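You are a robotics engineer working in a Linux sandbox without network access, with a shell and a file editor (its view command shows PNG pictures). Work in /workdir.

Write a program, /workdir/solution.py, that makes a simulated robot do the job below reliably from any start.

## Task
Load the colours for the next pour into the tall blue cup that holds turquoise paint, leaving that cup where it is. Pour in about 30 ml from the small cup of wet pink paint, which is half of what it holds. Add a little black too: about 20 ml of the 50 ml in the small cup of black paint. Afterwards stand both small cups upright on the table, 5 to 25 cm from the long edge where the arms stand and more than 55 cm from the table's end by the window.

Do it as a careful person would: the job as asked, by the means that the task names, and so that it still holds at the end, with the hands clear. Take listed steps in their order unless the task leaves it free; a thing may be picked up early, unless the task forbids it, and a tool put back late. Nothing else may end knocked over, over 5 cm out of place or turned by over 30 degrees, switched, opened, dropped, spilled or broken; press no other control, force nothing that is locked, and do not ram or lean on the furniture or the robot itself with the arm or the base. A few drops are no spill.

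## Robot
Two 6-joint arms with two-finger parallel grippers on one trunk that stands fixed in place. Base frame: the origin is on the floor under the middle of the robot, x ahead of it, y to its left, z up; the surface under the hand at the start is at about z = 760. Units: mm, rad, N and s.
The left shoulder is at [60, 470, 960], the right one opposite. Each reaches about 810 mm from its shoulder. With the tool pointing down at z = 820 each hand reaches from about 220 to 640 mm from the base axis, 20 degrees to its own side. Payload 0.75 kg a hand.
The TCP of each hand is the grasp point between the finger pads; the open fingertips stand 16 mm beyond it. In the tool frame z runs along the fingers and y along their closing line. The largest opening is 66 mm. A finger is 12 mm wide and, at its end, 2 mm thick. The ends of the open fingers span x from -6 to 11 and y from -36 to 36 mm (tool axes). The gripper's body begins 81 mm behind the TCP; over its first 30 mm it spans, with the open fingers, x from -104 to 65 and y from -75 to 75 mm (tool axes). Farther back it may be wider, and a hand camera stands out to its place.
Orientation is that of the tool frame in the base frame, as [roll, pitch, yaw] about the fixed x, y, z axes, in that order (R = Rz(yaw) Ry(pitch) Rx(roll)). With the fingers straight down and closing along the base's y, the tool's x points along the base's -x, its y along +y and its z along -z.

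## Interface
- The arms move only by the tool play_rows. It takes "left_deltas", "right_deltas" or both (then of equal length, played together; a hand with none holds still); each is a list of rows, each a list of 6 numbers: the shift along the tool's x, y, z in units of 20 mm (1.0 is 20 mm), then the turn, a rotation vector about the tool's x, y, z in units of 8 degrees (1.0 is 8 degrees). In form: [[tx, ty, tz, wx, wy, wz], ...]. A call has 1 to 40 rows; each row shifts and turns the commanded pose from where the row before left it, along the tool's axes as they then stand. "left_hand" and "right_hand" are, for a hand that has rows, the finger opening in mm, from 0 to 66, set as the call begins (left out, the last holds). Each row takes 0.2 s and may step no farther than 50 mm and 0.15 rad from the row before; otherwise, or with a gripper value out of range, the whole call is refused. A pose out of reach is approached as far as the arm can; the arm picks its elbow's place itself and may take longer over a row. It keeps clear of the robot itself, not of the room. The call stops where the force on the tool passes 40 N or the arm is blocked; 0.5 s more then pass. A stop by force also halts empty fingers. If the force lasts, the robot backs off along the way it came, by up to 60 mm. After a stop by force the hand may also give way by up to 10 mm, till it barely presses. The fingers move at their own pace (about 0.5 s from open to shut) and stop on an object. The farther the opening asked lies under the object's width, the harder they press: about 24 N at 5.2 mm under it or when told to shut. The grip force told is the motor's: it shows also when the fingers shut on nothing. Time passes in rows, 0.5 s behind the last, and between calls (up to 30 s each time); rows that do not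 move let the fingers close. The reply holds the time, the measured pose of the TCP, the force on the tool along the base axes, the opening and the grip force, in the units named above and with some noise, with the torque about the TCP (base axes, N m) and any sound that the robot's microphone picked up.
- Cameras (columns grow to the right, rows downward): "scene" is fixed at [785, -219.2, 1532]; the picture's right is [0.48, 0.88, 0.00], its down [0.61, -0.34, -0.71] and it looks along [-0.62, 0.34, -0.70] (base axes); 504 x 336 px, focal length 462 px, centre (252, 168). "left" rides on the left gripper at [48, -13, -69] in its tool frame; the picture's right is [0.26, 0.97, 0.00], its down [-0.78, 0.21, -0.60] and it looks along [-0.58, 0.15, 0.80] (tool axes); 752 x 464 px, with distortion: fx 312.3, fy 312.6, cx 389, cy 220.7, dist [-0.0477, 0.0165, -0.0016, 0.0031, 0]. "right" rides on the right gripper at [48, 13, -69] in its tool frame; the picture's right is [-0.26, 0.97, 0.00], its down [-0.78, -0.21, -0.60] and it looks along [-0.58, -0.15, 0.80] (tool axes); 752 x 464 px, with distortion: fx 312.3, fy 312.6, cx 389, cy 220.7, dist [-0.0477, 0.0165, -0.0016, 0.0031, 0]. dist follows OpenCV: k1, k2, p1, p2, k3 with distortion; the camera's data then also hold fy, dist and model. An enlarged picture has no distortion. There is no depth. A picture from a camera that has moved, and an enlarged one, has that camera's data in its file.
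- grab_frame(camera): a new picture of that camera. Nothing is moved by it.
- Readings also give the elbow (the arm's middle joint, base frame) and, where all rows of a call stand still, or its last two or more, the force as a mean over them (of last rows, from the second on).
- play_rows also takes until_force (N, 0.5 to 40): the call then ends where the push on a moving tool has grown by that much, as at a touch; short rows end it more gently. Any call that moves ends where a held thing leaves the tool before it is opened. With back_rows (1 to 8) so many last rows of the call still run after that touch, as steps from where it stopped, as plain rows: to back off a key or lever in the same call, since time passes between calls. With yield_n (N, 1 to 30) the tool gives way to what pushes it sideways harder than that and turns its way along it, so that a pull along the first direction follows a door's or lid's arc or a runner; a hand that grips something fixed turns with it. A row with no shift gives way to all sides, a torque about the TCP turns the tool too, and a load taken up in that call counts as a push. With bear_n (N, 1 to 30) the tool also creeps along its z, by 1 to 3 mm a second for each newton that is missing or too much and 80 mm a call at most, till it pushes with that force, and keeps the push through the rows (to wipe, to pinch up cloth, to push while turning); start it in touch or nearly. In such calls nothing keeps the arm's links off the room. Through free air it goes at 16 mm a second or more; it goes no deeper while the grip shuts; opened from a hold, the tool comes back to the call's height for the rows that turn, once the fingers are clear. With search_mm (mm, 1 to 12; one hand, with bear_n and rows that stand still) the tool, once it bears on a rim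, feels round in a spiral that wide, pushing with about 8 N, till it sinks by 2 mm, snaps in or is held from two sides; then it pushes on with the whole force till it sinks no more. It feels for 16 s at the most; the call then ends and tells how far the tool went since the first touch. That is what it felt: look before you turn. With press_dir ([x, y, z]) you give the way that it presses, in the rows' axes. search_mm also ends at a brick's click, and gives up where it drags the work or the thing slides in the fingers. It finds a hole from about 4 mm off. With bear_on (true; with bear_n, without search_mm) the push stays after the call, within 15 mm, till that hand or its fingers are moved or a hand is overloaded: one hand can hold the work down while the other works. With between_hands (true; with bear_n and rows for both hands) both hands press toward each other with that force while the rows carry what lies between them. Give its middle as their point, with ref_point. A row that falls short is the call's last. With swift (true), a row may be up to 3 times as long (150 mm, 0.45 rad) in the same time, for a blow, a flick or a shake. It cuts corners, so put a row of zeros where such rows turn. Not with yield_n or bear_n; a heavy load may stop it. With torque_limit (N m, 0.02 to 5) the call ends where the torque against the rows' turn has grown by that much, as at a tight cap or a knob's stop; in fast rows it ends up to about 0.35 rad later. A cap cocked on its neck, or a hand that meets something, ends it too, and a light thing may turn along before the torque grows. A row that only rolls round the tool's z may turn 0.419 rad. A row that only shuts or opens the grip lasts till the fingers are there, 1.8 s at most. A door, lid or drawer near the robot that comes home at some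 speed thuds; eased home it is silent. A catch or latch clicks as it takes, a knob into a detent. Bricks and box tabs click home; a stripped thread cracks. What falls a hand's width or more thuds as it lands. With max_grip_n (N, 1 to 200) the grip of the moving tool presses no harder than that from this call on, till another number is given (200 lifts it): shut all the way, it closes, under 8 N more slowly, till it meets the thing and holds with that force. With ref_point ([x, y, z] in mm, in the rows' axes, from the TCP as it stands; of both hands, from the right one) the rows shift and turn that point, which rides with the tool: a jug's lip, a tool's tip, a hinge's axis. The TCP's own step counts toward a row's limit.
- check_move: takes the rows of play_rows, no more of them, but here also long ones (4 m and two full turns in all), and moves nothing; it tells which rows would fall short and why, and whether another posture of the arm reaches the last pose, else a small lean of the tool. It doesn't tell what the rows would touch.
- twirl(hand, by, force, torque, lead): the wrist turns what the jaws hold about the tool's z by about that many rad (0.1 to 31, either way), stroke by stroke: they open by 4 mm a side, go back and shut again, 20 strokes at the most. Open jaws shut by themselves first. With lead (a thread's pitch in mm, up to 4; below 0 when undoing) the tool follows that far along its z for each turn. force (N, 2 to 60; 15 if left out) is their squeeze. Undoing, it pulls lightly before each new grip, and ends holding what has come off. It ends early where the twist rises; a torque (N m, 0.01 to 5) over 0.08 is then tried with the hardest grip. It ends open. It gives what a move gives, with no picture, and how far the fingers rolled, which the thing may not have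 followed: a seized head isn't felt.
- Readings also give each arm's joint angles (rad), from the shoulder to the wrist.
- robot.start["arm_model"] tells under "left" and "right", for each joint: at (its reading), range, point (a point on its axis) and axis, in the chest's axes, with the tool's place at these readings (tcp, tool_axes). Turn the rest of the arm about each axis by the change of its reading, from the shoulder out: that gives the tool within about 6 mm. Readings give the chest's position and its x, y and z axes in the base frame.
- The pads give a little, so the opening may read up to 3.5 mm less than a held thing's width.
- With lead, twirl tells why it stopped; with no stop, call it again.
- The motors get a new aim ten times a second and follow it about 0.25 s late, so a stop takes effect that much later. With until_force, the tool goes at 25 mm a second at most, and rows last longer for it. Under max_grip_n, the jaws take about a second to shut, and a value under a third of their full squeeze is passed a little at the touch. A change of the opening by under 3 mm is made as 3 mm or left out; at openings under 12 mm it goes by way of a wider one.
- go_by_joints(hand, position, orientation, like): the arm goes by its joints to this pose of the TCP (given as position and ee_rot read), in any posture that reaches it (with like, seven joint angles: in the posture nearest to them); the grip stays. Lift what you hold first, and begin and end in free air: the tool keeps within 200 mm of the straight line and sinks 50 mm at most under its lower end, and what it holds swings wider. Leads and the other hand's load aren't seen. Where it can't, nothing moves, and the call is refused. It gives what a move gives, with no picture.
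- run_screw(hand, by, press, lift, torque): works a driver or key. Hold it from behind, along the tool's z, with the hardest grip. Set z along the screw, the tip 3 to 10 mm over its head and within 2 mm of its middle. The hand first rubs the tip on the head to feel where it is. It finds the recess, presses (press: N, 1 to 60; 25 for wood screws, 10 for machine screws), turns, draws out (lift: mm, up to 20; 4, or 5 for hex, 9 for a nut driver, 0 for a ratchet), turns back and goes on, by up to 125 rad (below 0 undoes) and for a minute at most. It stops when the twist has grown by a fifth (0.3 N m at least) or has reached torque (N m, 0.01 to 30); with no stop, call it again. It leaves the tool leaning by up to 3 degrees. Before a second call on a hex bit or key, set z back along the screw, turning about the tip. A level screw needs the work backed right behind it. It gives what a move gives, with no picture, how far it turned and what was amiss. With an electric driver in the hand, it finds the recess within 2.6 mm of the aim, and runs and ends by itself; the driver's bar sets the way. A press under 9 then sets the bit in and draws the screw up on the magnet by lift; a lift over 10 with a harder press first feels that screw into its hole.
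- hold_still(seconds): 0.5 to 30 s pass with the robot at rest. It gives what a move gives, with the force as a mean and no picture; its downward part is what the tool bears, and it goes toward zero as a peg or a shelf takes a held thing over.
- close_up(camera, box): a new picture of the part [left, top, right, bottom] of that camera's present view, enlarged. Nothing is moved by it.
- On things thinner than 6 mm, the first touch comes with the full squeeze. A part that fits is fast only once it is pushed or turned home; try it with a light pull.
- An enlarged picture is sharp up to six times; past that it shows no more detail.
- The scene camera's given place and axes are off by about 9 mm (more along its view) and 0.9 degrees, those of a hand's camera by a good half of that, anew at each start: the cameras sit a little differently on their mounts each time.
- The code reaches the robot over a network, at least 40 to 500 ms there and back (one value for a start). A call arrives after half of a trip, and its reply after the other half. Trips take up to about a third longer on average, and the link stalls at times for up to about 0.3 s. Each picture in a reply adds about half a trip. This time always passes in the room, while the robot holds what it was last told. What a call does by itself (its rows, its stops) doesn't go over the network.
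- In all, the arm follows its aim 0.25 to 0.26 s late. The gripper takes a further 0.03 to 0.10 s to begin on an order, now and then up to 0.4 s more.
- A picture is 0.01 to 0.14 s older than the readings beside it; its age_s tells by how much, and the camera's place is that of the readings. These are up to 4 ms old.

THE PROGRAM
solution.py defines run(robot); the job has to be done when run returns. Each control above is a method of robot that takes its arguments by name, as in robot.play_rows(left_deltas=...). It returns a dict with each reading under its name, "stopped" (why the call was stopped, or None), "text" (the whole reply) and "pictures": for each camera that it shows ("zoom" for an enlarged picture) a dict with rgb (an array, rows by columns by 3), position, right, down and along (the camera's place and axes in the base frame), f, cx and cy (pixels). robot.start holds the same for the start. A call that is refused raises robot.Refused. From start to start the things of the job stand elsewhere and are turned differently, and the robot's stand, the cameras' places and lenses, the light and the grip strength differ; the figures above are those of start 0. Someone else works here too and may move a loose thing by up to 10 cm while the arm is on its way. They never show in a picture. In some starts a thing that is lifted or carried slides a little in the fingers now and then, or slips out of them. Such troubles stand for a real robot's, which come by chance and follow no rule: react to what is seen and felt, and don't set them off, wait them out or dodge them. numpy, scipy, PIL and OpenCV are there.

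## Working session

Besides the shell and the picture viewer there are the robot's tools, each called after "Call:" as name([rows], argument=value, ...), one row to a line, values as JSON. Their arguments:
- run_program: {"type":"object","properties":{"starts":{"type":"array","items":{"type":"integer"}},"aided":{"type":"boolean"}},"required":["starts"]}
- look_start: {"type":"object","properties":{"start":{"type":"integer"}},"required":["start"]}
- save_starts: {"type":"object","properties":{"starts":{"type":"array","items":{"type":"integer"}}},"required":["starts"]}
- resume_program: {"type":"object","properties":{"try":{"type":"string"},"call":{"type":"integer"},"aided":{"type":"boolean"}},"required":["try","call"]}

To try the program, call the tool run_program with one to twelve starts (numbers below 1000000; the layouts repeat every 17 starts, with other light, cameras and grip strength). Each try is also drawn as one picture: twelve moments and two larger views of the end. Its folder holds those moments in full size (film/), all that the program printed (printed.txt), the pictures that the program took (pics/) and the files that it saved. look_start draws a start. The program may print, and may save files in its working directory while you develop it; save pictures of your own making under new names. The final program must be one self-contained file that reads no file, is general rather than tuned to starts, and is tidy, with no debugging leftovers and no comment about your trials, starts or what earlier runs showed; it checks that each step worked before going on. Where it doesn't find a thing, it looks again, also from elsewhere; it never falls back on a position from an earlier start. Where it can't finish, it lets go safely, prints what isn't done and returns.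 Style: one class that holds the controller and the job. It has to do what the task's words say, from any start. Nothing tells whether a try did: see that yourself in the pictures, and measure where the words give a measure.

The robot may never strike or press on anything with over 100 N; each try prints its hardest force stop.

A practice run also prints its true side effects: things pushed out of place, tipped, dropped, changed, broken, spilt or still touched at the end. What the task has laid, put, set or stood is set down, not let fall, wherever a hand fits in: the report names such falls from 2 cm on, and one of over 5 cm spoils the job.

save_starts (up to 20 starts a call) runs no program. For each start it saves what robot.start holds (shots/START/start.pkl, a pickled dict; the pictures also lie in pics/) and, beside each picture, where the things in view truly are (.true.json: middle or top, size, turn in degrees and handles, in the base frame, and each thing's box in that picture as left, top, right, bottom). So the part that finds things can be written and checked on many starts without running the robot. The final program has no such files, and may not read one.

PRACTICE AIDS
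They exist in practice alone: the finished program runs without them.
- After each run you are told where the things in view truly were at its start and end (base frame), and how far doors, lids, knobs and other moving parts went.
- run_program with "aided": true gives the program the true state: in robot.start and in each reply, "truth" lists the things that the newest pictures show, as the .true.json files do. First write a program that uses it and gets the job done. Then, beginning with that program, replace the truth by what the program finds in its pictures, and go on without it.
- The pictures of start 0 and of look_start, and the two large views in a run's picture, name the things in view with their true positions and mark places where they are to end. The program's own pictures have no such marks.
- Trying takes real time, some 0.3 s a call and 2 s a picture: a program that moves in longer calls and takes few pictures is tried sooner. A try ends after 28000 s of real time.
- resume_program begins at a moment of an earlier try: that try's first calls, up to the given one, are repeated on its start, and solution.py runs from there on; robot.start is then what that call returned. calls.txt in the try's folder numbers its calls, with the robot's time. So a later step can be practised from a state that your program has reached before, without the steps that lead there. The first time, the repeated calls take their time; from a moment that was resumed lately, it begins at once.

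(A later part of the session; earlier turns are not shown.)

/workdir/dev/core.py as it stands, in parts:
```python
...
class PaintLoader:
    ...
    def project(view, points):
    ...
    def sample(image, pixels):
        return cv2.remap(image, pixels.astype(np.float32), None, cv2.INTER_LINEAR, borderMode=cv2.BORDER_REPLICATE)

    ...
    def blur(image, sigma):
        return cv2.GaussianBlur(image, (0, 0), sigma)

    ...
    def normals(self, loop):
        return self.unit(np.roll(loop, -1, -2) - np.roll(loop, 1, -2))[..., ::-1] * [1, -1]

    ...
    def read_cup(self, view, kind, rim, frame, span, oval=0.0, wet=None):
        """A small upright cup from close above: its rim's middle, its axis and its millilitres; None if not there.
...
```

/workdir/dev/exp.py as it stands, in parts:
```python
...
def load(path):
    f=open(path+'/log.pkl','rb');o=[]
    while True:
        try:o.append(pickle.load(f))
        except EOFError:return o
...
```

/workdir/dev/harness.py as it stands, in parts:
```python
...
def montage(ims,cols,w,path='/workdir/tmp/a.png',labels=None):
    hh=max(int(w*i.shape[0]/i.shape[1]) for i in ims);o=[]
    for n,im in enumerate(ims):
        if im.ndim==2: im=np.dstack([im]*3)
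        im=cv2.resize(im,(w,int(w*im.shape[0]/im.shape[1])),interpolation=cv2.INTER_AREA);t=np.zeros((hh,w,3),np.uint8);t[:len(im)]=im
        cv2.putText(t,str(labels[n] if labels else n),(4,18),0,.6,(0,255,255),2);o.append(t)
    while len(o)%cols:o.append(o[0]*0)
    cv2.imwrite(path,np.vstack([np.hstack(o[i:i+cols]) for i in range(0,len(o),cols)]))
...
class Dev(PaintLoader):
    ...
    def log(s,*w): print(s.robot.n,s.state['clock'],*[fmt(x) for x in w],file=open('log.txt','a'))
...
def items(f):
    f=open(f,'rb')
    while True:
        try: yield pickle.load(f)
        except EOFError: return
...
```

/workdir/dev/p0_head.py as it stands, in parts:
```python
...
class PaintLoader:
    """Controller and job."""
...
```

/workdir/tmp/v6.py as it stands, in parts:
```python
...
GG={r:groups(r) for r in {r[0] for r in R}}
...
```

```bash
cd /workdir; cat dev/harness.py; cat tmp/v6.py; cat tmp/v4.py; cat dev/s.py; cat dev/f.py; cat dev/build.sh; cat solution.py; ls runs
```

```text
import sys,glob,pickle,json;sys.path.insert(0,'/workdir/dev')
import numpy as np,cv2
from core import *
from exp import Log,load
NAMES={'pink':'used cup with dried pink paint','black':'small paint cup','blue':'blue rinsing cup','white':'white mixing cup'}
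def note(T,r):
    for t in r.get('truth',[]): T[t['name']]=t
def true_rim(T,k):
    return np.array(T[NAMES[k]]['centre'],float)+UP*CUPS[k][2]/2
def true_table(T):
    e=T['table front edge'];a=np.radians(e['yaw']+90);n=np.array([np.cos(a),np.sin(a),0]);t=np.cross(UP,n)
    return SimpleNamespace(origin=np.array(e['top'])-135*n-1150*t,axes=np.array([t,n]),end=0.)
def with_pics(run):
    """log entries with rgb restored"""
    run=glob.glob(f'/workdir/runs/{run}*')[0] if not run.startswith('/') else run
    L=load(run);fs=[f for f in sorted(glob.glob(run+'/pics/*.png')) if not f.split('/')[-1].startswith('000')];i=0
    for n,name,kw,d in L:
        for c,p in d['pictures'].items():
            if n==0: f=f'{run}/pics/000_{c}.png'
            else: f=fs[i];i+=1;assert f.endswith(c+'.png'),(f,c)
            p['rgb']=cv2.imread(f)[...,::-1].copy();p['file']=f
        if not d['pictures']: del d['pictures']
    return L
def draw(j,v,curves,k=1):
    im=cv2.resize(np.ascontiguousarray(np.clip(v.image[...,::-1],0,255).astype(np.uint8)),None,fx=k,fy=k,interpolation=cv2.INTER_CUBIC)
    for X,col in curves:
        for u in j.project(v,X).reshape(-1,2):
            cv2.circle(im,tuple(int(x) for x in (u+.5)*k),1,col,-1)
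    return im
def montage(ims,cols,w,path='/workdir/tmp/a.png',labels=None):
    hh=max(int(w*i.shape[0]/i.shape[1]) for i in ims);o=[]
    for n,im in enumerate(ims):
        if im.ndim==2: im=np.dstack([im]*3)
        im=cv2.resize(im,(w,int(w*im.shape[0]/im.shape[1])),interpolation=cv2.INTER_AREA);t=np.zeros((hh,w,3),np.uint8);t[:len(im)]=im
        cv2.putText(t,str(labels[n] if labels else n),(4,18),0,.6,(0,255,255),2);o.append(t)
    while len(o)%cols:o.append(o[0]*0)
    cv2.imwrite(path,np.vstack([np.hstack(o[i:i+cols]) for i in range(0,len(o),cols)]))
def fmt(w):
    if isinstance(w,(float,np.floating)): return '%.2f'%w
    if isinstance(w,np.ndarray): return np.array2string(w,precision=2 if np.abs(w).max()<2 else 1,suppress_small=True)
    return str(w)
class Dev(PaintLoader):
    def __init__(s,robot):
        s.T={};note(s.T,robot.start);super().__init__(Log(robot));s.saved=0
    def act(s,name,**kw):
        r=super().act(name,**kw);note(s.T,r);return r
    def log(s,*w): print(s.robot.n,s.state['clock'],*[fmt(x) for x in w],file=open('log.txt','a'))
    def truth(s,k):
        t=s.T.get(NAMES[k]);return (np.array(t['centre']),t['tilt']) if t else None
    def zoom(s,cam,P,mm):
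        v=s.view(s.robot.start['pictures']['scene'],'scene') if cam=='scene' else s.look(cam)
        u=s.project(v,P);k=mm*v.focal[0]/np.linalg.norm(P-v.place);h,w=v.image.shape[:2]
        return s.act('close_up',camera=cam,box=[int(x) for x in (max(0,u[0]-1.5*k),max(0,u[1]-k),min(w,u[0]+1.5*k),min(h,u[1]+k))])
    def save(s,v,curves):
        cv2.imwrite(f'fit{s.robot.n:03d}.jpg',draw(s,v,curves))
    def read_cup(s,view,kind,rim,frame,span,*a):
        s.last=view
        pickle.dump((s.robot.n,SimpleNamespace(**{**vars(view),'image':view.image.astype(np.uint8)}),kind,rim,frame,span,span<5,s.truth(kind)),open('cups.pkl','ab'))
        return super().read_cup(view,kind,rim,frame,span,*a)
    def show(s,tag,v,cup,rim):
        g=s.grip;h=g.hand
        if cup is None: s.log(tag,'NOT SEEN');s.save(s.last,[]);return
        loops,opt,hits,x=s.debug;t=s.truth(g.kind);fr=s.held(g)[1]
        s.log(tag,'ml %.1f sure %.2f'%(cup.paint,cup.sure),hits,'moved',(cup.rim-rim)@fr,'lean',np.degrees(x[3:5]),'ov %.3f %.3f'%(x[6],x[7]),'w %.1f F %.1f'%(s.state[h+'_width'],s.state[h+'_gripper_force']),*(['tilt',t[1],'err',cup.rim-fr[:,2]*CUPS[g.kind][2]/2-t[0]] if t else []))
        s.save(s.last,[(loops[0][::2],(0,255,255)),(loops[1][::2],(0,255,0))])
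    def show_blue(s,v,b):
        s.log('blue',None if b is None else b-s.rims['blue'],*(['err',b-true_rim(s.T,'blue')] if b is not None and s.truth('blue') else []))
        s.save(v,[(s.ring(b,44,72),(0,255,255))] if b is not None else [])
    def at_tilt(s,g,tilt,P):
        v=s.look(g.hand);rim,fr=s.held(g);t=s.truth(g.kind)
        s.log('tilt %.1f read %.1f'%(np.degrees(tilt),np.degrees(np.arccos(fr[2,2]))),'true',t and t[1],'pos',s.pose(g.hand)[0]-P,*(['off blue',(rim-fr[:,2]*CUPS[g.kind][2]/2-t[0])-(s.rims['blue']-true_rim(s.T,'blue'))] if t else []))
        s.save(v,[(rim+s.ring(np.zeros(3),CUPS[g.kind][0],48)@fr.T,(0,255,255)),(s.ring(s.rims['blue'],44,72),(0,255,0))])
    def gauge(s,tag):
        """close pictures into the blue cup"""
        best=None;yaws=np.radians(np.arange(-180,180,10.))
        for h in s.shoulder:
            g=s.planned_grip('blue',h,np.radians(55),1);P,A=s.approach(g,s.rims['blue'],yaws);P=P[:,[HIGH,OVER]];A=A[:,[HIGH,OVER]];P[:,0,2]-=60;P[:,1,2]+=8
            e=s.ease(g,P,A,False);i=e.argmax()
            if best is None or e[i]>best[0]: best=(e[i],h,P[i],A[i])
        e,h,P,A=best
        if e<=0: return
        s.make_way(h);s.swing(h,P[0],A[0]);s.follow(h,P[1],A[1],speed=60);v=s.look(h)
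        rim=s.spot(v,'blue',s.rims['blue'],120)[1];rim=s.fit_rim(v,'blue',rim,np.eye(3),10)[0];z=s.enlarge(h,v,rim,52)
        pickle.dump((tag,z,rim),open('blue.pkl','ab'));s.follow(h,P[0],A[0])
    def handle(s,kind):
        if GAUGE and not hasattr(s,'gauged'): s.gauged=1;s.gauge('before')
        super().handle(kind)
        if GAUGE: s.wait(8);s.gauge(kind)
    def shore(s,kind,depth,slope,count): return s.ring(-depth*UP,s.bore(kind,depth),count)
    @staticmethod
    def leaning(lean): return Rotation.from_rotvec([*lean,0]).as_matrix()
GAUGE=False
def items(f):
    f=open(f,'rb')
    while True:
        try: yield pickle.load(f)
        except EOFError: return
class Spill(Dev):
    """calibration: one colour is poured beside the blue cup, so that the report tells the amount"""
    def tip(s,g,plan,begins,tilt):
        if g.kind!=('pink','black')[int(abs(s.robot.start['left_position'][0]*10))%2]: return super().tip(g,plan,begins,tilt)
        b=s.rims['blue'].copy();s.rims['blue']=b-105*s.heading(plan.goal_yaw+plan.side)
        if not hasattr(s,'said'): s.said=print('SPILLING',g.kind)
        try: return super().tip(g,plan,begins,tilt)
        finally: s.rims['blue']=b
    def report(s):
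        super().report();print({k:round(float(v),1) for k,v in s.poured.items()},{k:round(float(v),1) for k,v in s.held_at_first.items()})
import sys,os;sys.path.insert(0,'/workdir/dev')
from harness import *
import core
from multiprocessing import Pool
cv2.setNumThreads(1)
j=PaintLoader(SimpleNamespace(start=pickle.load(open('/workdir/shots/0/start.pkl','rb'))))
for a in sys.argv[2:]: exec('core.'+a)
R=pickle.load(open('/workdir/tmp/v4.pkl','rb'))
core.PaintLoader.fit_rim=lambda s,v,k,rim,fr,span,o:(rim,s.o,1)
def groups(run):
    """call number -> (side or None, group id)"""
    d=glob.glob('/workdir/runs/*'+run)[0];G={};side=wet=None;g=0
    for l in open(d+'/log.txt' if os.path.exists(d+'/log.txt') else d+'/printed.txt'):
        w=l.replace('[',' ').replace(']',' ').split()
        if len(w)<4: continue
        if w[2]=='plan' and w[3]=='black' and 'b' not in G: wet=None;g+=1;G['b']=1
        if w[2]=='pour': side=np.radians(float(w[-1]))
        if w[2]=='before': wet=side
        if w[2]=='tilt': g+=1
        if w[2]=='held': G[int(w[0])]=(wet,g)
    return G
GG={r:groups(r) for r in {r[0] for r in R}}
def rough(v,edge):
    p=j.project(v,edge);t=np.linspace(0,len(p)-1,300);p=np.stack([np.interp(t,np.arange(len(p)),p[:,k]) for k in (0,1)],-1);N=j.normals(p)[1:-1];p=p[1:-1]
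    s=j.sample(j.blur(v.image.mean(-1),.7),p[None]+N[None]*np.arange(-3,4)[:,None,None])
    along=np.abs(s[:,4:]-2*s[:,2:-2]+s[:,:-4])
    return np.median(along.mean(0))/np.median(np.abs(s[2:]-s[:-2]).mean(0))
def one(a):
    run,n,kind,v,r,x,loops,fr=a;v.image=v.image.astype(np.float32);j.o=x[6];wet,g=GG[run][n]
    q=j.read_cup(v,kind,r.rim,fr,13,core.SQUEEZED,wet)
    return run,n,g,r.paint,q.paint,q.sure,rough(v,j.debug[0][1]),j.debug[3]
with Pool(2) as p: O=p.map(one,[r for r in R if r[2]==sys.argv[1]])
last=(0,0)
for run,n,g,a,b,s,ro,x in O:
    if run!=last[0]: print('\n'+run[-2:],end=': ')
    elif g!=last[1]: print(end='| ')
    last=run,g;print('%.1f:%d'%(b,ro*100),end=' ')
print();pickle.dump(O,open('/workdir/tmp/v6.pkl','wb'))
import sys;sys.path.insert(0,'/workdir/dev')
from harness import *
import core
from multiprocessing import Pool
cv2.setNumThreads(1)
j=PaintLoader(SimpleNamespace(start=pickle.load(open('/workdir/shots/0/start.pkl','rb'))))
def one(a):
    run,c=a;n,v,kind,rim,fr,span,standing,tr=c;v.image=v.image.astype(np.float32)
    r=j.read_cup(v,kind,rim,fr,span,core.SQUEEZED)
    loops,_,hits,x=j.debug
    v.image=v.image.astype(np.uint8)
    return run[-12:],n,kind,v,r,x,loops,fr
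A=[(run,c) for run in sorted(glob.glob('/workdir/runs/01[456]_*')) for c in items(run+'/cups.pkl') if not c[6]]
with Pool(2) as p: R=p.map(one,A)
pickle.dump(R,open('/workdir/tmp/v4.pkl','wb'));print(len(R))
import sys,glob
for run in sorted(glob.glob(f'/workdir/runs/{sys.argv[1]}*')):
    o=run.split('/')[-1]+': '
    for l in open(run+'/log.txt'):
        w=l.split();r=l.split(None,3)[-1].strip()
        if w[2]=='held': o+=(w[4] if w[3]=='ml' else 'UNSEEN')+' '
        if w[2]=='standing': o+='s'+w[4]+' '
        if w[2]=='tilt': o+='<%s/%s> '%(w[5],w[7])
        if w[2]=='plan': o+='\n    '+w[3]+' '+w[5][0]+('' if w[4]=='True' else ' MOVE')+' '
        if len(sys.argv)>2 and w[2]=='over': o+='o'+r.replace(' ','/').replace('//','/')+' '
        if len(sys.argv)>2 and w[2]=='at': o+='a'+r[4:].split(']')[0].replace(' ','/').replace('//','/')+'] '
    print(o)
import sys;sys.path.insert(0,'/workdir/dev')
from harness import *
run=glob.glob(f'/workdir/runs/{sys.argv[1]}*')[0];cols=int(sys.argv[2]);w=int(sys.argv[3]);lo,hi=map(int,sys.argv[4:6])
fs=[f for f in sorted(glob.glob(run+'/fit*.???')) if lo<=int(f[-7:-4])<=hi]
montage([cv2.imread(f) for f in fs],cols,w,labels=[f[-7:-4] for f in fs])
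cd /workdir/dev; cat p0_head.py p1_arm.py $(ls p2*.py 2>/dev/null) p3_plan.py $(ls p4*.py 2>/dev/null) > core.py
import sys;sys.path.insert(0,'/workdir/dev')
import harness,core
def run(robot):
    harness.Spill(robot).work()
002_start1
003_start0
004_start0
005_start0
006_start0
007_start1
007_start11
007_start12
007_start13
007_start3
007_start6
007_start7
007_start9
008_start0
008_start1
008_start10
008_start11
008_start2
008_start3
008_start4
008_start5
008_start6
008_start7
008_start8
008_start9
009_start10
009_start11
009_start12
009_start13
009_start14
009_start15
009_start16
009_start2
009_start4
009_start5
009_start6
009_start9
010_start0
011_start0
011_start1
011_start3
011_start6
012_start17
012_start18
012_start19
012_start20
012_start21
012_start22
012_start23
012_start24
012_start25
013_start26
013_start27
013_start28
013_start29
013_start30
013_start31
013_start32
013_start33
014_start0
014_start1
014_start3
014_start6
015_start0
015_start35
015_start36
015_start37
015_start38
015_start39
015_start40
015_start41
015_start42
015_start43
015_start44
015_start45
016_start0
016_start46
016_start47
016_start48
016_start49
016_start50
```

```bash
cd /workdir; sh dev/build.sh; sed -i "s#d=glob.glob('/workdir/runs/\*'+run)\[0\]#d=glob.glob('/workdir/runs/*'+run.split('/')[-1])[0]#" tmp/v6.py; time python tmp/v6.py pink
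```

```text
t0: 59.3:16 59.2:20 | 47.4:6 | 29.7:5 29.7:5 
t1: 59.6:22 59.4:23 | 43.0:43 46.1:16 | 33.8:11 33.9:9 | 28.2:9 28.0:10 
t3: 58.7:21 58.3:19 | 35.6:24 | 28.6:13 | 22.2:9 24.6:9 
t6: 59.5:18 59.3:16 | 35.4:12 42.4:9 | 34.8:5 34.8:5 | 27.7:5 27.5:4 
t0: 59.3:15 59.2:20 | 47.4:7 47.4:6 | 29.5:5 29.5:5 29.6:5 
35: 59.6:21 59.0:21 | 46.5:19 46.7:15 | 30.6:15 31.8:9 32.3:9 
36: 59.0:21 59.4:22 | 44.5:27 42.3:20 42.1:23 | 36.3:12 36.5:12 | 29.9:11 30.1:10 30.2:9 
37: 58.9:20 59.6:20 | 44.8:12 44.9:10 | 31.6:7 31.7:5 | 28.5:17 29.7:14 26.8:15 
38: 59.0:16 59.8:19 | 38.4:20 34.9:17 38.8:17 39.2:16 | 35.6:8 35.6:8 | 30.1:8 30.2:7 29.4:8 
39: 59.0:18 58.8:17 | 39.7:9 41.7:8 | 24.7:14 25.0:12 26.5:11 
40: 59.3:14 59.2:13 59.2:14 59.4:18 | 43.5:11 43.5:7 | 30.3:11 30.4:6 30.9:6 
41: 59.3:15 59.0:16 | 45.1:5 45.0:4 | 29.1:4 29.4:4 29.0:4 29.5:4 
42: 58.9:19 59.0:16 | 39.3:19 39.6:17 | 35.8:7 36.2:7 | 28.5:6 28.5:6 30.0:6 
43: 59.5:19 59.7:22 | 44.2:14 44.1:12 44.5:12 | 32.6:10 32.6:9 32.7:7 | 29.3:8 29.1:9 29.1:9 
44: 58.7:15 58.4:16 | 42.3:8 42.3:8 | 29.7:6 29.7:5 31.4:6 | 26.8:11 22.9:11 26.6:12 26.2:13 28.7:6 
45: 59.1:19 59.0:16 | 48.1:11 47.4:10 | 30.1:5 29.5:5 29.6:5 
t0: 59.3:15 59.5:20 | 44.4:6 44.4:6 | 30.8:5 30.7:5 31.0:5 
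46: 59.2:19 59.4:19 | 39.6:28 36.3:21 40.0:19 40.1:23 40.1:21 | 27.2:22 29.8:20 30.8:17 29.5:17 
47: 59.1:16 59.1:15 | 33.0:12 33.5:12 36.4:10 35.8:13 35.8:12 | 33.7:5 33.6:5 | 28.1:5 28.4:5 29.4:4 
48: 58.8:17 59.5:19 | 44.5:21 44.3:16 43.7:21 47.1:14 47.3:14 | 29.7:9 29.1:9 29.6:8 29.5:9 28.9:8 
49: 59.5:13 58.9:13 | 40.9:15 41.6:13 40.7:15 39.1:15 41.7:12 45.8:7 | 33.1:6 32.7:5 | 25.6:10 23.8:14 29.2:9 28.8:11 28.4:7 29.4:5 
50: 59.1:16 58.8:15 | 39.4:10 41.1:9 41.3:8 41.1:8 41.2:8 41.2:8 | 31.4:9 31.4:8 31.3:7 | 27.7:8 27.7:8 28.1:7 
real	0m27.415s
user	0m52.194s
sys	0m0.701s
```

```bash
cd /workdir; cat > tmp/v7.py <<'E'
import sys;sys.path.insert(0,'/workdir/dev')
from harness import *
j=PaintLoader(SimpleNamespace(start=pickle.load(open('/workdir/shots/0/start.pkl','rb'))))
R=pickle.load(open('/workdir/tmp/v4.pkl','rb'))
ims=[];L=[]
for a in sys.argv[2:]:
    st,lo,hi=a.split(':')
    for run,n,kind,v,r,x,loops,fr in R:
        if run.endswith('t'+st) and int(lo)<=n<=int(hi):
            p=j.project(v,loops[1]);c=p.mean(0);h=np.abs(p-c).max()*1.35
            k=4;M=np.array([[1,0,-(c[0]-h)],[0,1,-(c[1]-h)]])*(520/(2*h))
            im=cv2.warpAffine(v.image[...,::-1].copy(),M,(520,520),flags=cv2.INTER_CUBIC).astype(np.float32)
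            lo_,hi_=np.percentile(im,1),np.percentile(im,99.5)
            im=np.clip((im-lo_)/(hi_-lo_)*255,0,255).astype(np.uint8)
            for u in (p[::4]@M[:,:2].T+M[:,2]): cv2.circle(im,tuple(int(t) for t in u),1,(0,255,0),-1)
            ims.append(im);L.append('%s:%d %.1f'%(st,n,r.paint))
montage(ims,int(sys.argv[1]),520,labels=L)
E
python tmp/v7.py 3 49:49:57 
```

```text
(no output)
```

View /workdir/tmp/a.png

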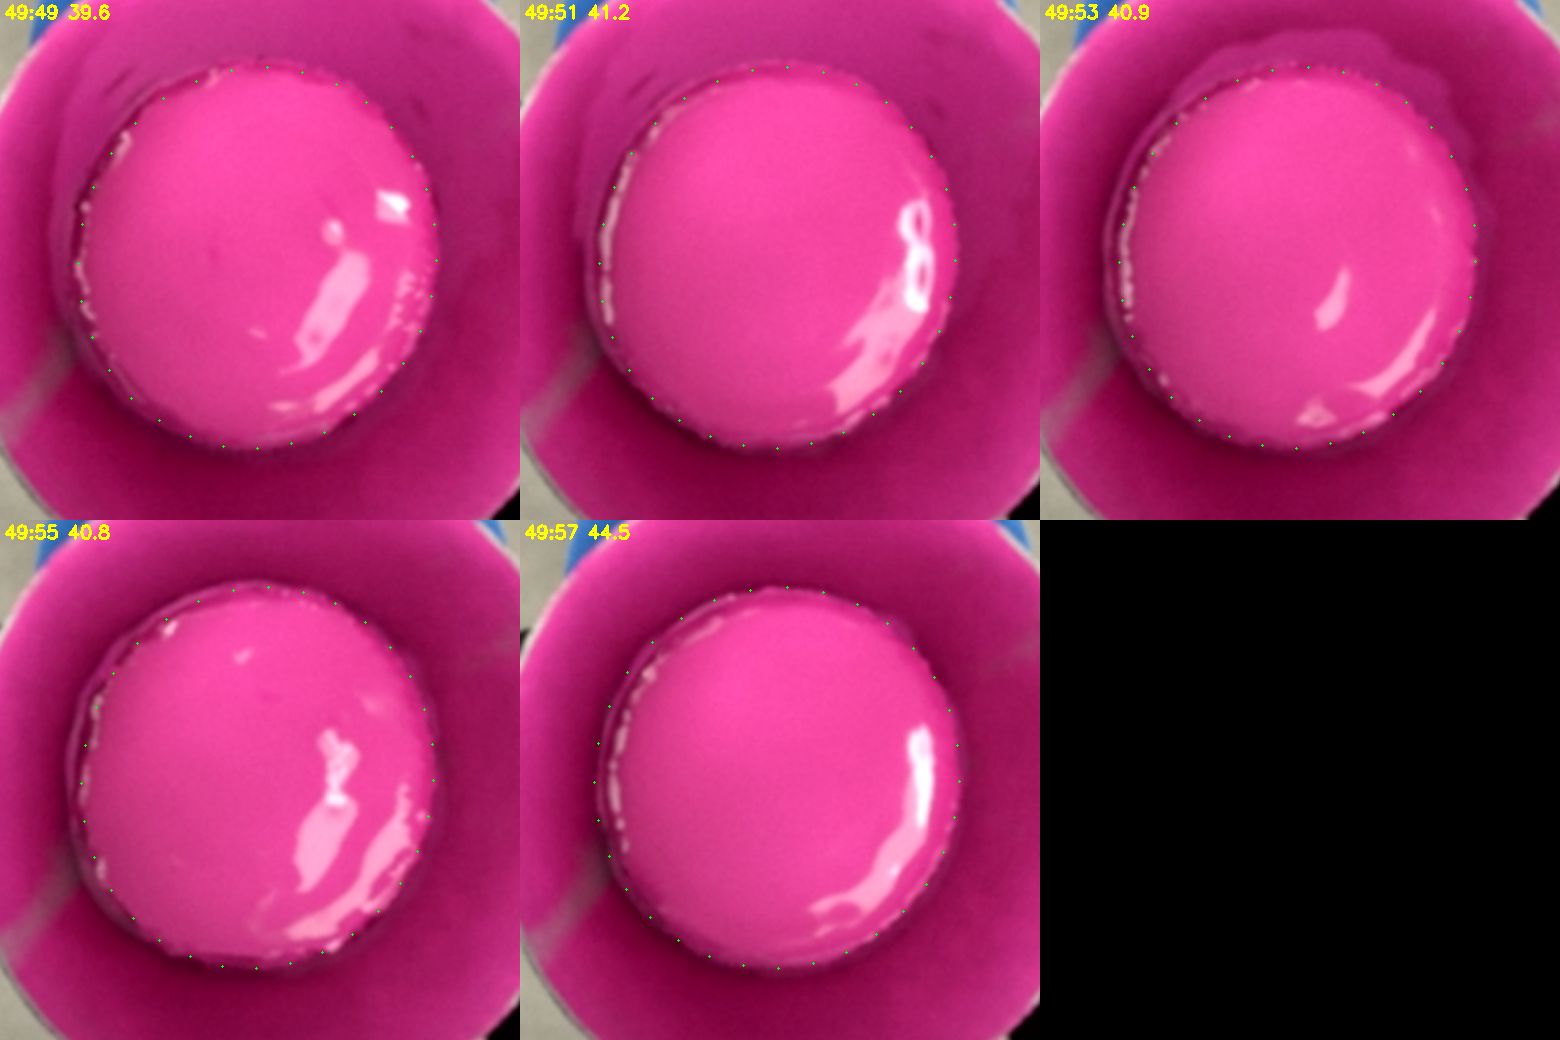

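```bash
cd /workdir; python dev/s.py 016; python dev/s.py 015; for d in runs/016*; do echo $d; cat $d/printed.txt; done
```

```text
016_start0: 
    pink l s57.7 s57.7 59.5 59.5 <51.8/51> 44.3 44.2 <59.3/58> 30.6 30.5 30.8 s31.5 s31.5 
    black l s45.5 s45.5 s47.4 s47.4 45.4 46.1 <50.6/56> 27.5 27.7 28.1 29.5 28.5 <53.1/58> 23.6 24.0 23.9 s22.8 s22.7 
016_start46: 
    pink l s57.8 s57.7 s57.7 s57.6 59.2 59.4 <52.0/54> 38.8 38.9 39.5 39.7 39.6 <57.2/59> 26.6 29.8 29.9 29.3 s26.2 s26.2 
    black r s46.4 s46.4 s46.6 s46.7 48.1 47.9 <49.0/50> 36.6 34.1 34.6 32.5 32.5 <54.0/54> 29.6 29.6 29.5 s28.6 s28.6 
016_start47: 
    pink l s57.7 s57.7 s57.9 s57.9 59.1 59.1 <52.1/54> 33.6 35.7 36.5 35.9 36.0 <55.8/58> 34.2 34.1 <58.3/60> 29.3 29.4 29.7 s29.2 s29.2 
    black r s45.9 s45.4 s45.0 s45.1 47.9 47.9 <49.0/46> 38.8 38.6 <56.1/53> 29.2 29.3 29.6 s28.2 s28.1 
016_start48: 
    pink r s57.2 s57.2 s57.3 s57.3 58.7 59.4 <52.2/51> 41.5 40.1 40.6 48.4 47.0 <62.0/60> 24.0 23.0 29.0 29.2 28.9 s28.0 s27.9 
    black r s46.7 s46.6 s46.0 s46.0 48.1 47.5 <48.9/48> 35.1 35.1 34.4 34.3 34.4 <53.5/49> 32.9 33.0 <56.5/52> 30.0 30.6 <58.4/54> 27.6 27.7 27.2 s25.4 s25.4 
016_start49: 
    pink l s57.7 s57.6 s57.2 s57.2 59.5 58.9 <51.8/51> 39.6 41.2 40.9 40.8 44.5 46.4 <58.2/57> 35.8 35.5 <61.3/60> 23.1 24.1 23.8 28.3 28.0 29.8 s29.6 s29.6 
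    black r MOVE s46.3 s46.3 s46.5 s46.6 48.3 48.3 s46.5 s46.5 
    black l s44.5 s44.0 s45.3 s45.0 46.2 47.0 <48.7/50> 40.2 34.4 34.5 33.6 34.3 <54.6/56> 26.2 27.4 26.9 26.1 s24.9 s24.8 
016_start50: 
    pink l s57.3 s57.2 s57.3 s57.3 59.1 58.8 <51.9/54> 40.9 41.1 41.1 41.0 41.1 41.1 <57.6/59> 31.2 31.2 31.1 <59.2/61> 27.8 27.8 27.9 s28.0 s27.5 
    black l s45.6 s45.6 s46.6 s46.7 47.6 48.3 <49.1/50> 34.4 34.4 34.4 34.4 34.3 <53.4/55> 28.2 28.1 27.8 s27.7 s27.8 
runs/016_start0
SPILLING black
Poured 29 ml of pink paint.
Poured 22 ml of black paint.
{'pink': 29.0, 'black': 21.6} {'pink': 59.5, 'black': 45.4}
runs/016_start46
SPILLING pink
Poured 29 ml of pink paint.
Poured 19 ml of black paint.
{'pink': 29.4, 'black': 18.5} {'pink': 59.2, 'black': 48.1}
runs/016_start47
SPILLING pink
Poured 30 ml of pink paint.
Poured 19 ml of black paint.
{'pink': 29.8, 'black': 18.6} {'pink': 59.1, 'black': 47.9}
runs/016_start48
SPILLING black
Poured 30 ml of pink paint.
Poured 20 ml of black paint.
{'pink': 29.7, 'black': 20.4} {'pink': 58.7, 'black': 48.1}
runs/016_start49
SPILLING black
Poured 31 ml of pink paint.
Poured 21 ml of black paint.
{'pink': 31.3, 'black': 21.2} {'pink': 59.5, 'black': 48.3}
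runs/016_start50
SPILLING black
Poured 31 ml of pink paint.
Poured 19 ml of black paint.
{'pink': 31.3, 'black': 19.5} {'pink': 59.1, 'black': 47.6}Traceback (most recent call last):
  File "/workdir/dev/s.py", line 4, in <module>
    for l in open(run+'/log.txt'):
             ~~~~^^^^^^^^^^^^^^^^
FileNotFoundError: [Errno 2] No such file or directory: '/workdir/runs/015_start0/log.txt'
```

```bash
cd /workdir; cat > tmp/v8.py <<'E'
import sys;sys.path.insert(0,'/workdir/dev')
from harness import *
j=PaintLoader(SimpleNamespace(start=pickle.load(open('/workdir/shots/0/start.pkl','rb'))))
R=pickle.load(open('/workdir/tmp/v4.pkl','rb'))
ims=[];L=[];W=380
for a in sys.argv[1:]:
    st,nn=a.split(':')
    for run,n,kind,v,r,x,loops,fr in R:
        if run.endswith('t'+st) and n==int(nn) and '014' not in run:
            p=j.project(v,loops[1]);c=p.mean(0);h=np.abs(p-c).max()*1.35
            M=np.array([[1,0,-(c[0]-h)],[0,1,-(c[1]-h)]])*(W/(2*h))
            I=v.image.astype(np.float32);B=j.blur(I,1.0)
            lum=I.mean(-1)
            chans=[I[...,::-1],np.log((B[...,2]+5)/(B[...,0]+5)),B[...,1],j.blur(lum,.6)-j.blur(lum,3)]
            for k,ch in enumerate(chans):
                im=cv2.warpAffine(np.ascontiguousarray(ch),M,(W,W),flags=cv2.INTER_CUBIC).astype(np.float32)
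                lo_,hi_=(np.percentile(im,1),np.percentile(im,99.5 if k==0 else 90 if k==1 else 60)) if k<3 else (-5,5)
                im=np.clip((im-lo_)/(hi_-lo_)*255,0,255).astype(np.uint8)
                if im.ndim==2: im=np.dstack([im]*3)
                for u in (p[::8]@M[:,:2].T+M[:,2]): cv2.circle(im,tuple(int(t) for t in u),1,(0,255,0),-1)
                ims.append(im);L.append('%s:%d %.1f'%(st,n,r.paint))
montage(ims,4,W,labels=L)
E
python - <<'E'
import pickle,sys
sys.path.insert(0,'/workdir/dev')
from harness import *
R=pickle.load(open('/workdir/tmp/v4.pkl','rb'))
for s in ('46','47','49','44','36'):
    print(s,[(r[1],round(r[4].paint,1)) for r in R if r[0].endswith('t'+s) and r[2]=='pink'])
E
python tmp/v8.py 49:55 49:85 46:71 47:50
```

```text
46 [(35, np.float64(59.2)), (42, np.float64(59.4)), (50, np.float64(38.8)), (52, np.float64(38.9)), (54, np.float64(39.5)), (56, np.float64(39.7)), (58, np.float64(39.6)), (67, np.float64(26.6)), (69, np.float64(29.8)), (71, np.float64(29.9)), (75, np.float64(29.3))]
47 [(35, np.float64(59.1)), (42, np.float64(59.1)), (50, np.float64(33.6)), (52, np.float64(35.7)), (54, np.float64(36.5)), (56, np.float64(35.9)), (58, np.float64(36.0)), (67, np.float64(34.2)), (69, np.float64(34.1)), (78, np.float64(29.3)), (80, np.float64(29.4)), (84, np.float64(29.7))]
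49 [(34, np.float64(59.5)), (41, np.float64(58.9)), (49, np.float64(39.6)), (51, np.float64(41.2)), (53, np.float64(40.9)), (55, np.float64(40.8)), (57, np.float64(44.5)), (64, np.float64(46.4)), (72, np.float64(35.8)), (74, np.float64(35.5)), (83, np.float64(23.1)), (85, np.float64(24.1)), (87, np.float64(23.8)), (89, np.float64(28.3)), (91, np.float64(28.0)), (95, np.float64(29.8))]
44 [(31, np.float64(58.7)), (38, np.float64(58.4)), (46, np.float64(41.3)), (48, np.float64(41.3)), (57, np.float64(32.1)), (59, np.float64(32.1)), (66, np.float64(32.2)), (74, np.float64(22.6)), (76, np.float64(21.1)), (78, np.float64(22.4)), (80, np.float64(21.2)), (84, np.float64(28.5))]
36 [(27, np.float64(59.0)), (34, np.float64(59.4)), (42, np.float64(41.4)), (44, np.float64(40.6)), (46, np.float64(40.8)), (55, np.float64(36.1)), (57, np.float64(36.2)), (66, np.float64(29.6)), (68, np.float64(24.4)), (72, np.float64(29.9))]
```

View /workdir/tmp/a.png

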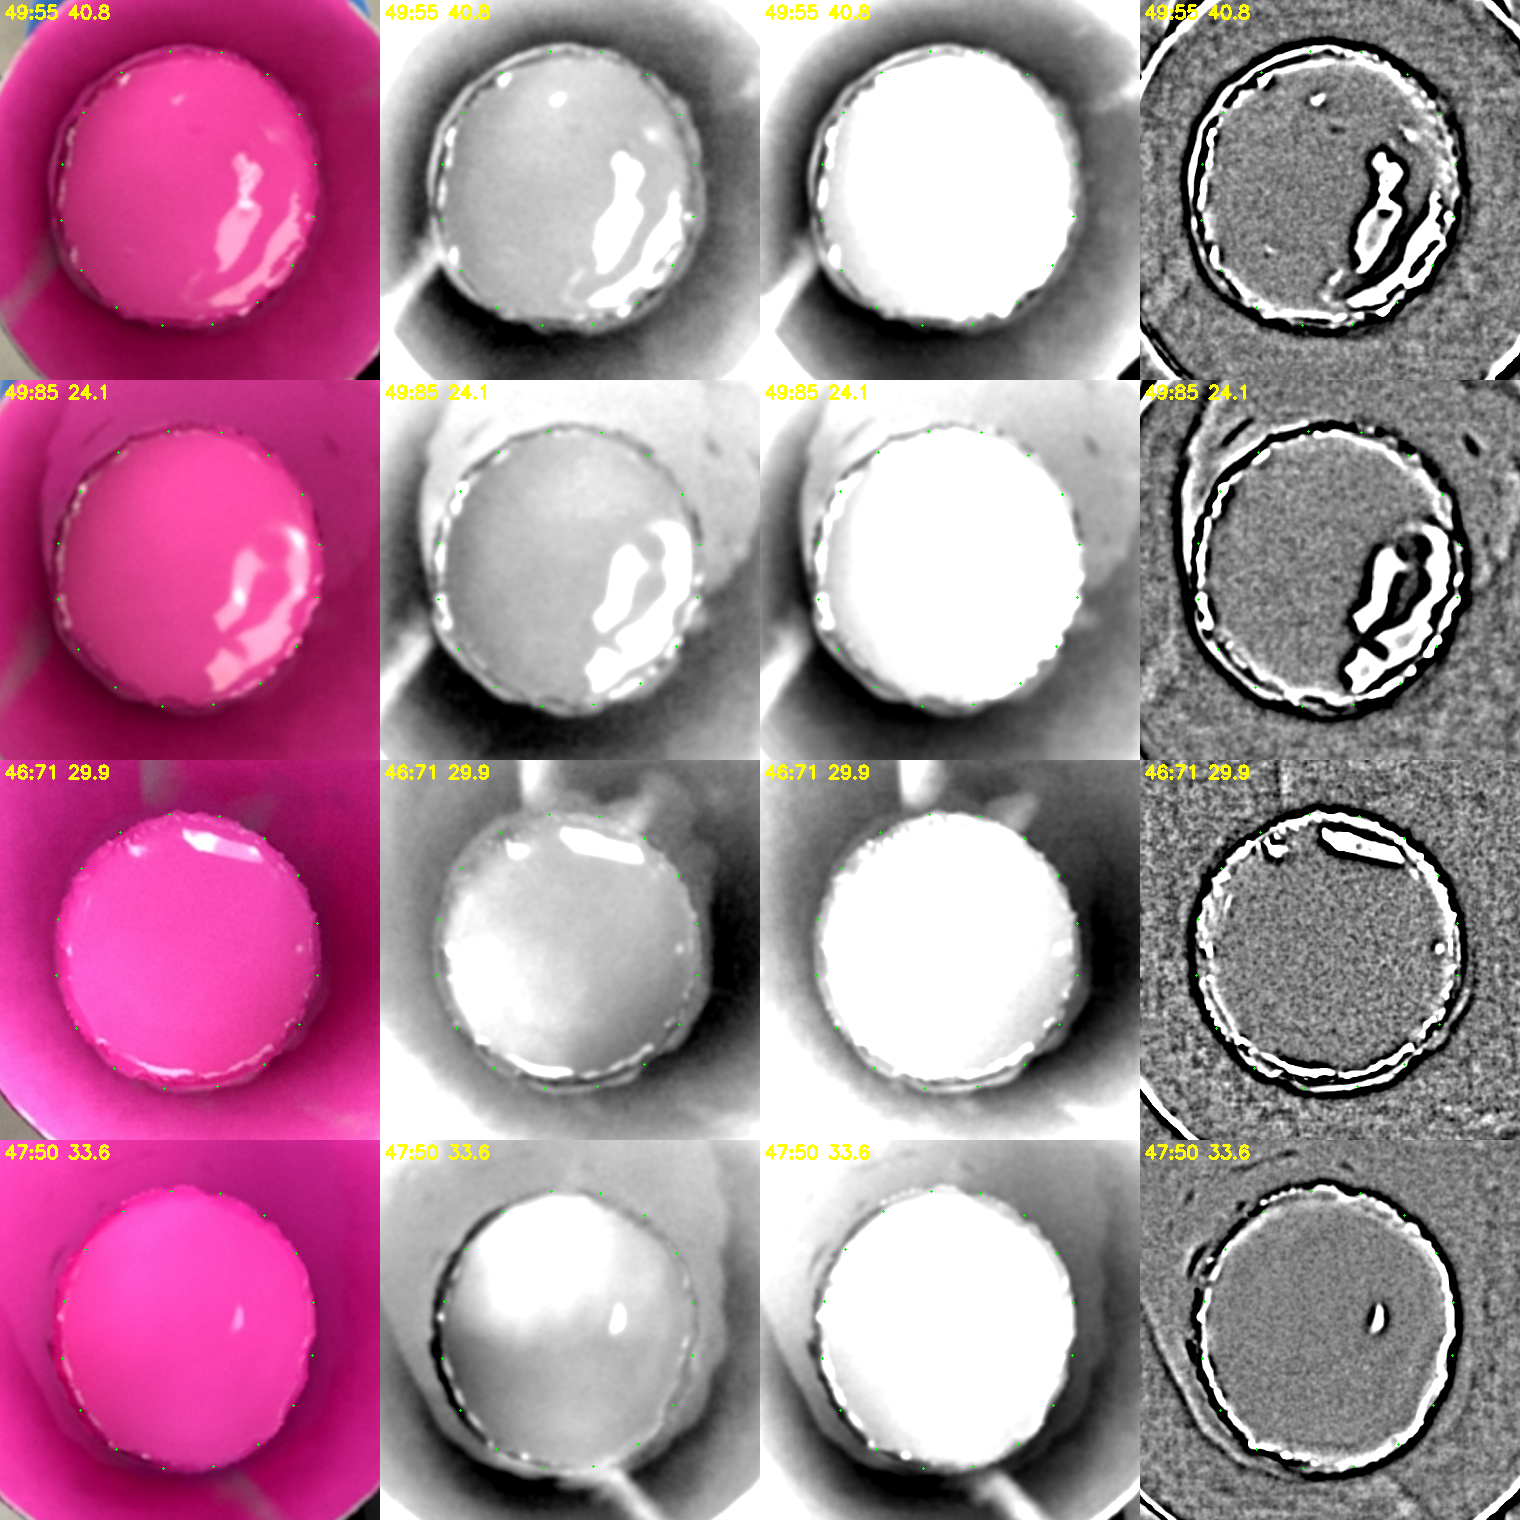

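```bash
cd /workdir; cat > tmp/v9.py <<'E'
import sys,os;sys.path.insert(0,'/workdir/dev')
from harness import *
j=PaintLoader(SimpleNamespace(start=pickle.load(open('/workdir/shots/0/start.pkl','rb'))))
R=[r for r in pickle.load(open('/workdir/tmp/v4.pkl','rb')) if r[2]==sys.argv[1]]
O={(o[0],o[1]):o for o in pickle.load(open('/workdir/tmp/v6.pkl','rb'))}
last=None
for r in R:
    run,n,kind,v,c,x,loops,fr=r;ml=O[run,n][4] if (run,n) in O else c.paint
    if last is None or last[0]!=run: print('\n'+run[-2:],end=': ')
    if last is not None and last[0]==run and n-last[1]<=2:
        a,b=[j.blur(w.image.astype(np.float32).mean(-1),1.0) for w in (v,last[3])]
        d=a-b;d=d-j.blur(d,6)
        p=j.project(v,loops[1]);m=np.zeros(d.shape,np.uint8);cv2.fillPoly(m,[np.int32(p.mean(0)+.85*(p-p.mean(0)))],1)
        e=np.abs(d[m>0]);print('(%.0f/%.1f)'%(np.percentile(e,99.5),np.median(e)),end=' ')
    else: print('|',end=' ')
    print('%.1f'%ml,end=' ');last=r
E
python tmp/v9.py pink; echo; python tmp/v9.py black
```

```text
t0: | 59.3 | 59.2 | 47.4 | 29.7 | 29.7 
t1: | 59.6 | 59.4 | 43.0 | 46.1 | 33.8 | 33.9 | 28.2 | 28.0 
t3: | 58.7 | 58.3 | 35.6 | 28.6 | 22.2 | 24.6 
t6: | 59.5 | 59.3 | 35.4 | 42.4 | 34.8 | 34.8 | 27.7 | 27.5 
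t0: | 59.3 | 59.2 | 47.4 (1/0.3) 47.4 | 29.5 (2/0.3) 29.5 | 29.6 
35: | 59.6 | 59.0 | 46.5 (3/0.9) 46.7 | 30.6 (3/0.9) 31.8 | 32.3 
36: | 59.0 | 59.4 | 44.5 (43/9.8) 42.3 (44/8.2) 42.1 | 36.3 (5/1.0) 36.5 | 29.9 (5/1.1) 30.1 | 30.2 
37: | 58.9 | 59.6 | 44.8 (2/0.4) 44.9 | 31.6 (2/0.5) 31.7 | 28.5 (49/0.7) 29.7 | 26.8 
38: | 59.0 | 59.8 | 38.4 (3/0.7) 34.9 (3/0.7) 38.8 (3/0.7) 39.2 | 35.6 (3/0.7) 35.6 | 30.1 (3/0.7) 30.2 | 29.4 
39: | 59.0 | 58.8 | 39.7 (2/0.5) 41.7 | 24.7 (2/0.4) 25.0 | 26.5 
40: | 59.3 | 59.2 | 59.2 | 59.4 | 43.5 (3/0.5) 43.5 | 30.3 (2/0.5) 30.4 | 30.9 
41: | 59.3 | 59.0 | 45.1 (2/0.3) 45.0 | 29.1 (2/0.4) 29.4 (2/0.4) 29.0 | 29.5 
42: | 58.9 | 59.0 | 39.3 (20/0.6) 39.6 | 35.8 (2/0.4) 36.2 | 28.5 (2/0.4) 28.5 | 30.0 
43: | 59.5 | 59.7 | 44.2 (4/0.8) 44.1 | 44.5 | 32.6 (4/0.8) 32.6 | 32.7 | 29.3 (3/0.8) 29.1 | 29.1 
44: | 58.7 | 58.4 | 42.3 (2/0.4) 42.3 | 29.7 (2/0.4) 29.7 | 31.4 | 26.8 (44/0.7) 22.9 (41/0.7) 26.6 (44/0.6) 26.2 | 28.7 
45: | 59.1 | 59.0 | 48.1 (2/0.5) 47.4 | 30.1 (2/0.5) 29.5 | 29.6 
t0: | 59.3 | 59.5 | 44.4 (1/0.3) 44.4 | 30.8 (2/0.3) 30.7 | 31.0 
46: | 59.2 | 59.4 | 39.6 (34/0.9) 36.3 (4/0.7) 40.0 (3/0.7) 40.1 (3/0.7) 40.1 | 27.2 (50/1.1) 29.8 (45/1.0) 30.8 | 29.5 
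47: | 59.1 | 59.1 | 33.0 (1/0.3) 33.5 (1/0.3) 36.4 (2/0.3) 35.8 (1/0.3) 35.8 | 33.7 (2/0.3) 33.6 | 28.1 (1/0.3) 28.4 | 29.4 
48: | 58.8 | 59.5 | 44.5 (51/10.1) 44.3 (48/6.3) 43.7 (47/10.7) 47.1 (8/1.1) 47.3 | 29.7 (6/1.0) 29.1 (9/1.1) 29.6 (7/1.1) 29.5 | 28.9 
49: | 59.5 | 58.9 | 40.9 (38/1.0) 41.6 (35/0.8) 40.7 (35/1.1) 39.1 (38/1.1) 41.7 | 45.8 | 33.1 (3/0.5) 32.7 | 25.6 (43/1.1) 23.8 (42/1.3) 29.2 (34/1.4) 28.8 (46/1.0) 28.4 | 29.4 
50: | 59.1 | 58.8 | 39.4 (3/0.7) 41.1 (4/0.7) 41.3 (3/0.8) 41.1 (3/0.8) 41.2 | 41.2 | 31.4 (3/0.8) 31.4 | 31.3 | 27.7 (3/0.7) 27.7 | 28.1 

t1: | 47.1 | 48.6 | 31.5 | 26.4 | 26.3 
t3: | 46.5 | 47.2 | 35.0 | 26.2 | 26.0 
t6: | 47.9 | 48.2 | 38.0 | 27.3 | 27.5 
35: | 47.1 | 48.7 | 32.1 (3/0.8) 32.1 | 26.1 (4/0.9) 26.1 | 26.1 
36: | 48.3 | 48.3 | 33.0 (82/9.8) 35.2 (5/1.0) 35.2 | 35.2 | 28.0 (5/1.1) 28.4 | 27.3 
37: | 48.0 | 48.3 | 37.9 (3/0.5) 37.9 | 29.8 (5/0.6) 29.9 | 29.9 
38: | 47.0 | 47.7 | 35.9 (118/2.0) 35.7 | 28.2 (112/2.3) 28.3 | 29.4 
39: | 47.0 | 47.2 | 47.9 (9/0.5) 47.3 | 37.9 (46/0.6) 38.8 (16/0.6) 38.8 | 37.9 | 38.1 (5/0.5) 38.7 | 38.8 | 36.7 (46/0.6) 36.8 | 37.3 | 28.5 (2/0.4) 28.5 | 28.4 | 25.4 (2/0.4) 25.5 (2/0.4) 25.5 | 23.6 
40: | 48.0 | 48.5 | 35.3 (96/2.7) 36.3 | 29.6 (3/0.5) 29.8 | 29.4 
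41: | 46.9 | 48.0 | 34.6 (105/1.1) 34.4 (106/1.0) 34.2 (105/0.9) 34.7 | 35.6 | 27.5 (5/0.4) 27.7 (3/0.4) 27.7 | 26.7 | 25.8 (6/0.4) 25.7 (10/0.5) 25.7 | 24.9 
42: | 46.5 | 47.3 | 32.4 (2/0.4) 32.4 | 27.0 (2/0.4) 27.2 | 26.8 
43: | 48.4 | 48.7 | 35.3 (101/2.2) 35.3 | 36.4 | 29.7 (5/1.0) 29.3 | 29.7 
44: | 47.5 | 47.9 | 38.1 (4/0.7) 38.1 | 38.4 | 38.6 | 38.0 | 38.3 | 32.2 (4/0.8) 32.2 | 32.4 | 30.1 (115/22.5) 32.4 | 32.3 | 29.6 (5/1.0) 29.6 | 29.4 
45: | 47.0 | 47.7 | 33.8 (4/0.6) 33.8 | 27.1 (2/0.5) 27.2 | 27.7 
t0: | 45.4 | 46.1 | 27.5 (105/7.4) 27.7 (139/6.3) 28.1 (125/5.0) 29.5 (101/3.2) 28.5 | 23.6 (5/0.5) 24.0 | 23.9 
46: | 48.1 | 47.9 | 36.6 (4/0.9) 34.1 (4/0.9) 34.6 (6/1.0) 32.5 (5/0.9) 32.5 | 29.6 (5/0.9) 29.6 | 29.5 
47: | 47.9 | 47.9 | 38.8 (58/0.6) 38.6 | 29.2 (3/0.3) 29.3 | 29.6 
48: | 48.1 | 47.5 | 35.1 (5/1.0) 35.1 (4/1.0) 34.4 (5/1.1) 34.3 (4/0.9) 34.4 | 32.9 (8/1.6) 33.0 | 30.0 (4/0.9) 30.6 | 27.6 (5/1.1) 27.7 | 27.2 
49: | 48.3 | 48.3 | 46.2 | 47.0 | 40.2 (108/0.7) 34.4 (116/0.8) 34.5 (108/0.8) 33.6 (104/0.9) 34.3 | 26.2 (102/1.0) 27.4 (98/1.3) 26.9 | 26.1 
50: | 47.6 | 48.3 | 34.4 (6/0.8) 34.4 (5/0.9) 34.4 (6/0.8) 34.4 (6/0.8) 34.3 | 28.2 (6/0.8) 28.1 | 27.8 
```

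```bash
cd /workdir; cat > tmp/v10.py <<'E'
import sys,os;sys.path.insert(0,'/workdir/dev')
from harness import *
import core
from multiprocessing import Pool
from scipy.ndimage import gaussian_filter1d as gf
cv2.setNumThreads(1)
j=PaintLoader(SimpleNamespace(start=pickle.load(open('/workdir/shots/0/start.pkl','rb'))))
R=pickle.load(open('/workdir/tmp/v4.pkl','rb'))
core.PaintLoader.fit_rim=lambda s,v,k,rim,fr,span,o:(rim,s.o,1)
exec(open('/workdir/tmp/v6.py').read().split('def groups')[1].split('def rough')[0].join(['def groups','']))
def one(a):
    run,n,kind,v,r,x,loops,fr=a;v.image=v.image.astype(np.float32);j.o=x[6];wet,g=GG[run][n]
    q=j.read_cup(v,kind,r.rim,fr,13,core.SQUEEZED,wet)
    edge=j.debug[0][1]
    p=j.project(v,edge);t=np.linspace(0,len(p)-1,260);p=np.stack([np.interp(t,np.arange(len(p)),p[:,k]) for k in (0,1)],-1);N=j.normals(p)[2:-2];p=p[2:-2]
    st=np.arange(-10,10.1,.5)
    s=j.sample(v.image,p[None]+N[None]*st[:,None,None])
    return run,n,g,q.paint,s,j.debug[2],q.sure
with Pool(2) as p: O=p.map(one,[r for r in R if r[2]==sys.argv[1]])
pickle.dump(O,open(f'/workdir/tmp/v10{sys.argv[1]}.pkl','wb'))
E
python tmp/v10.py pink; cat > tmp/v11.py <<'E'
import sys,os;sys.path.insert(0,'/workdir/dev')
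from harness import *
O=pickle.load(open(f'/workdir/tmp/v10{sys.argv[1]}.pkl','rb'))
ims=[];L=[];seen={}
for run,n,g,ml,s,h,su in O:
    if g and (ml<46.5 or sys.argv[1]=='pink'): seen[run,g]=(n,ml,s)
for (run,g),(n,ml,s) in seen.items():
    s=s[...,::-1];lo,hi=np.percentile(s,1),np.percentile(s,99)
    ims.append(cv2.resize(np.clip((s-lo)/(hi-lo)*255,0,255).astype(np.uint8),(520,82),interpolation=cv2.INTER_CUBIC));L.append('%s:%d %.1f'%(run[-2:],n,ml))
montage(ims,3,520,labels=L)
E
python tmp/v11.py pink
```

```text
(no output)
```

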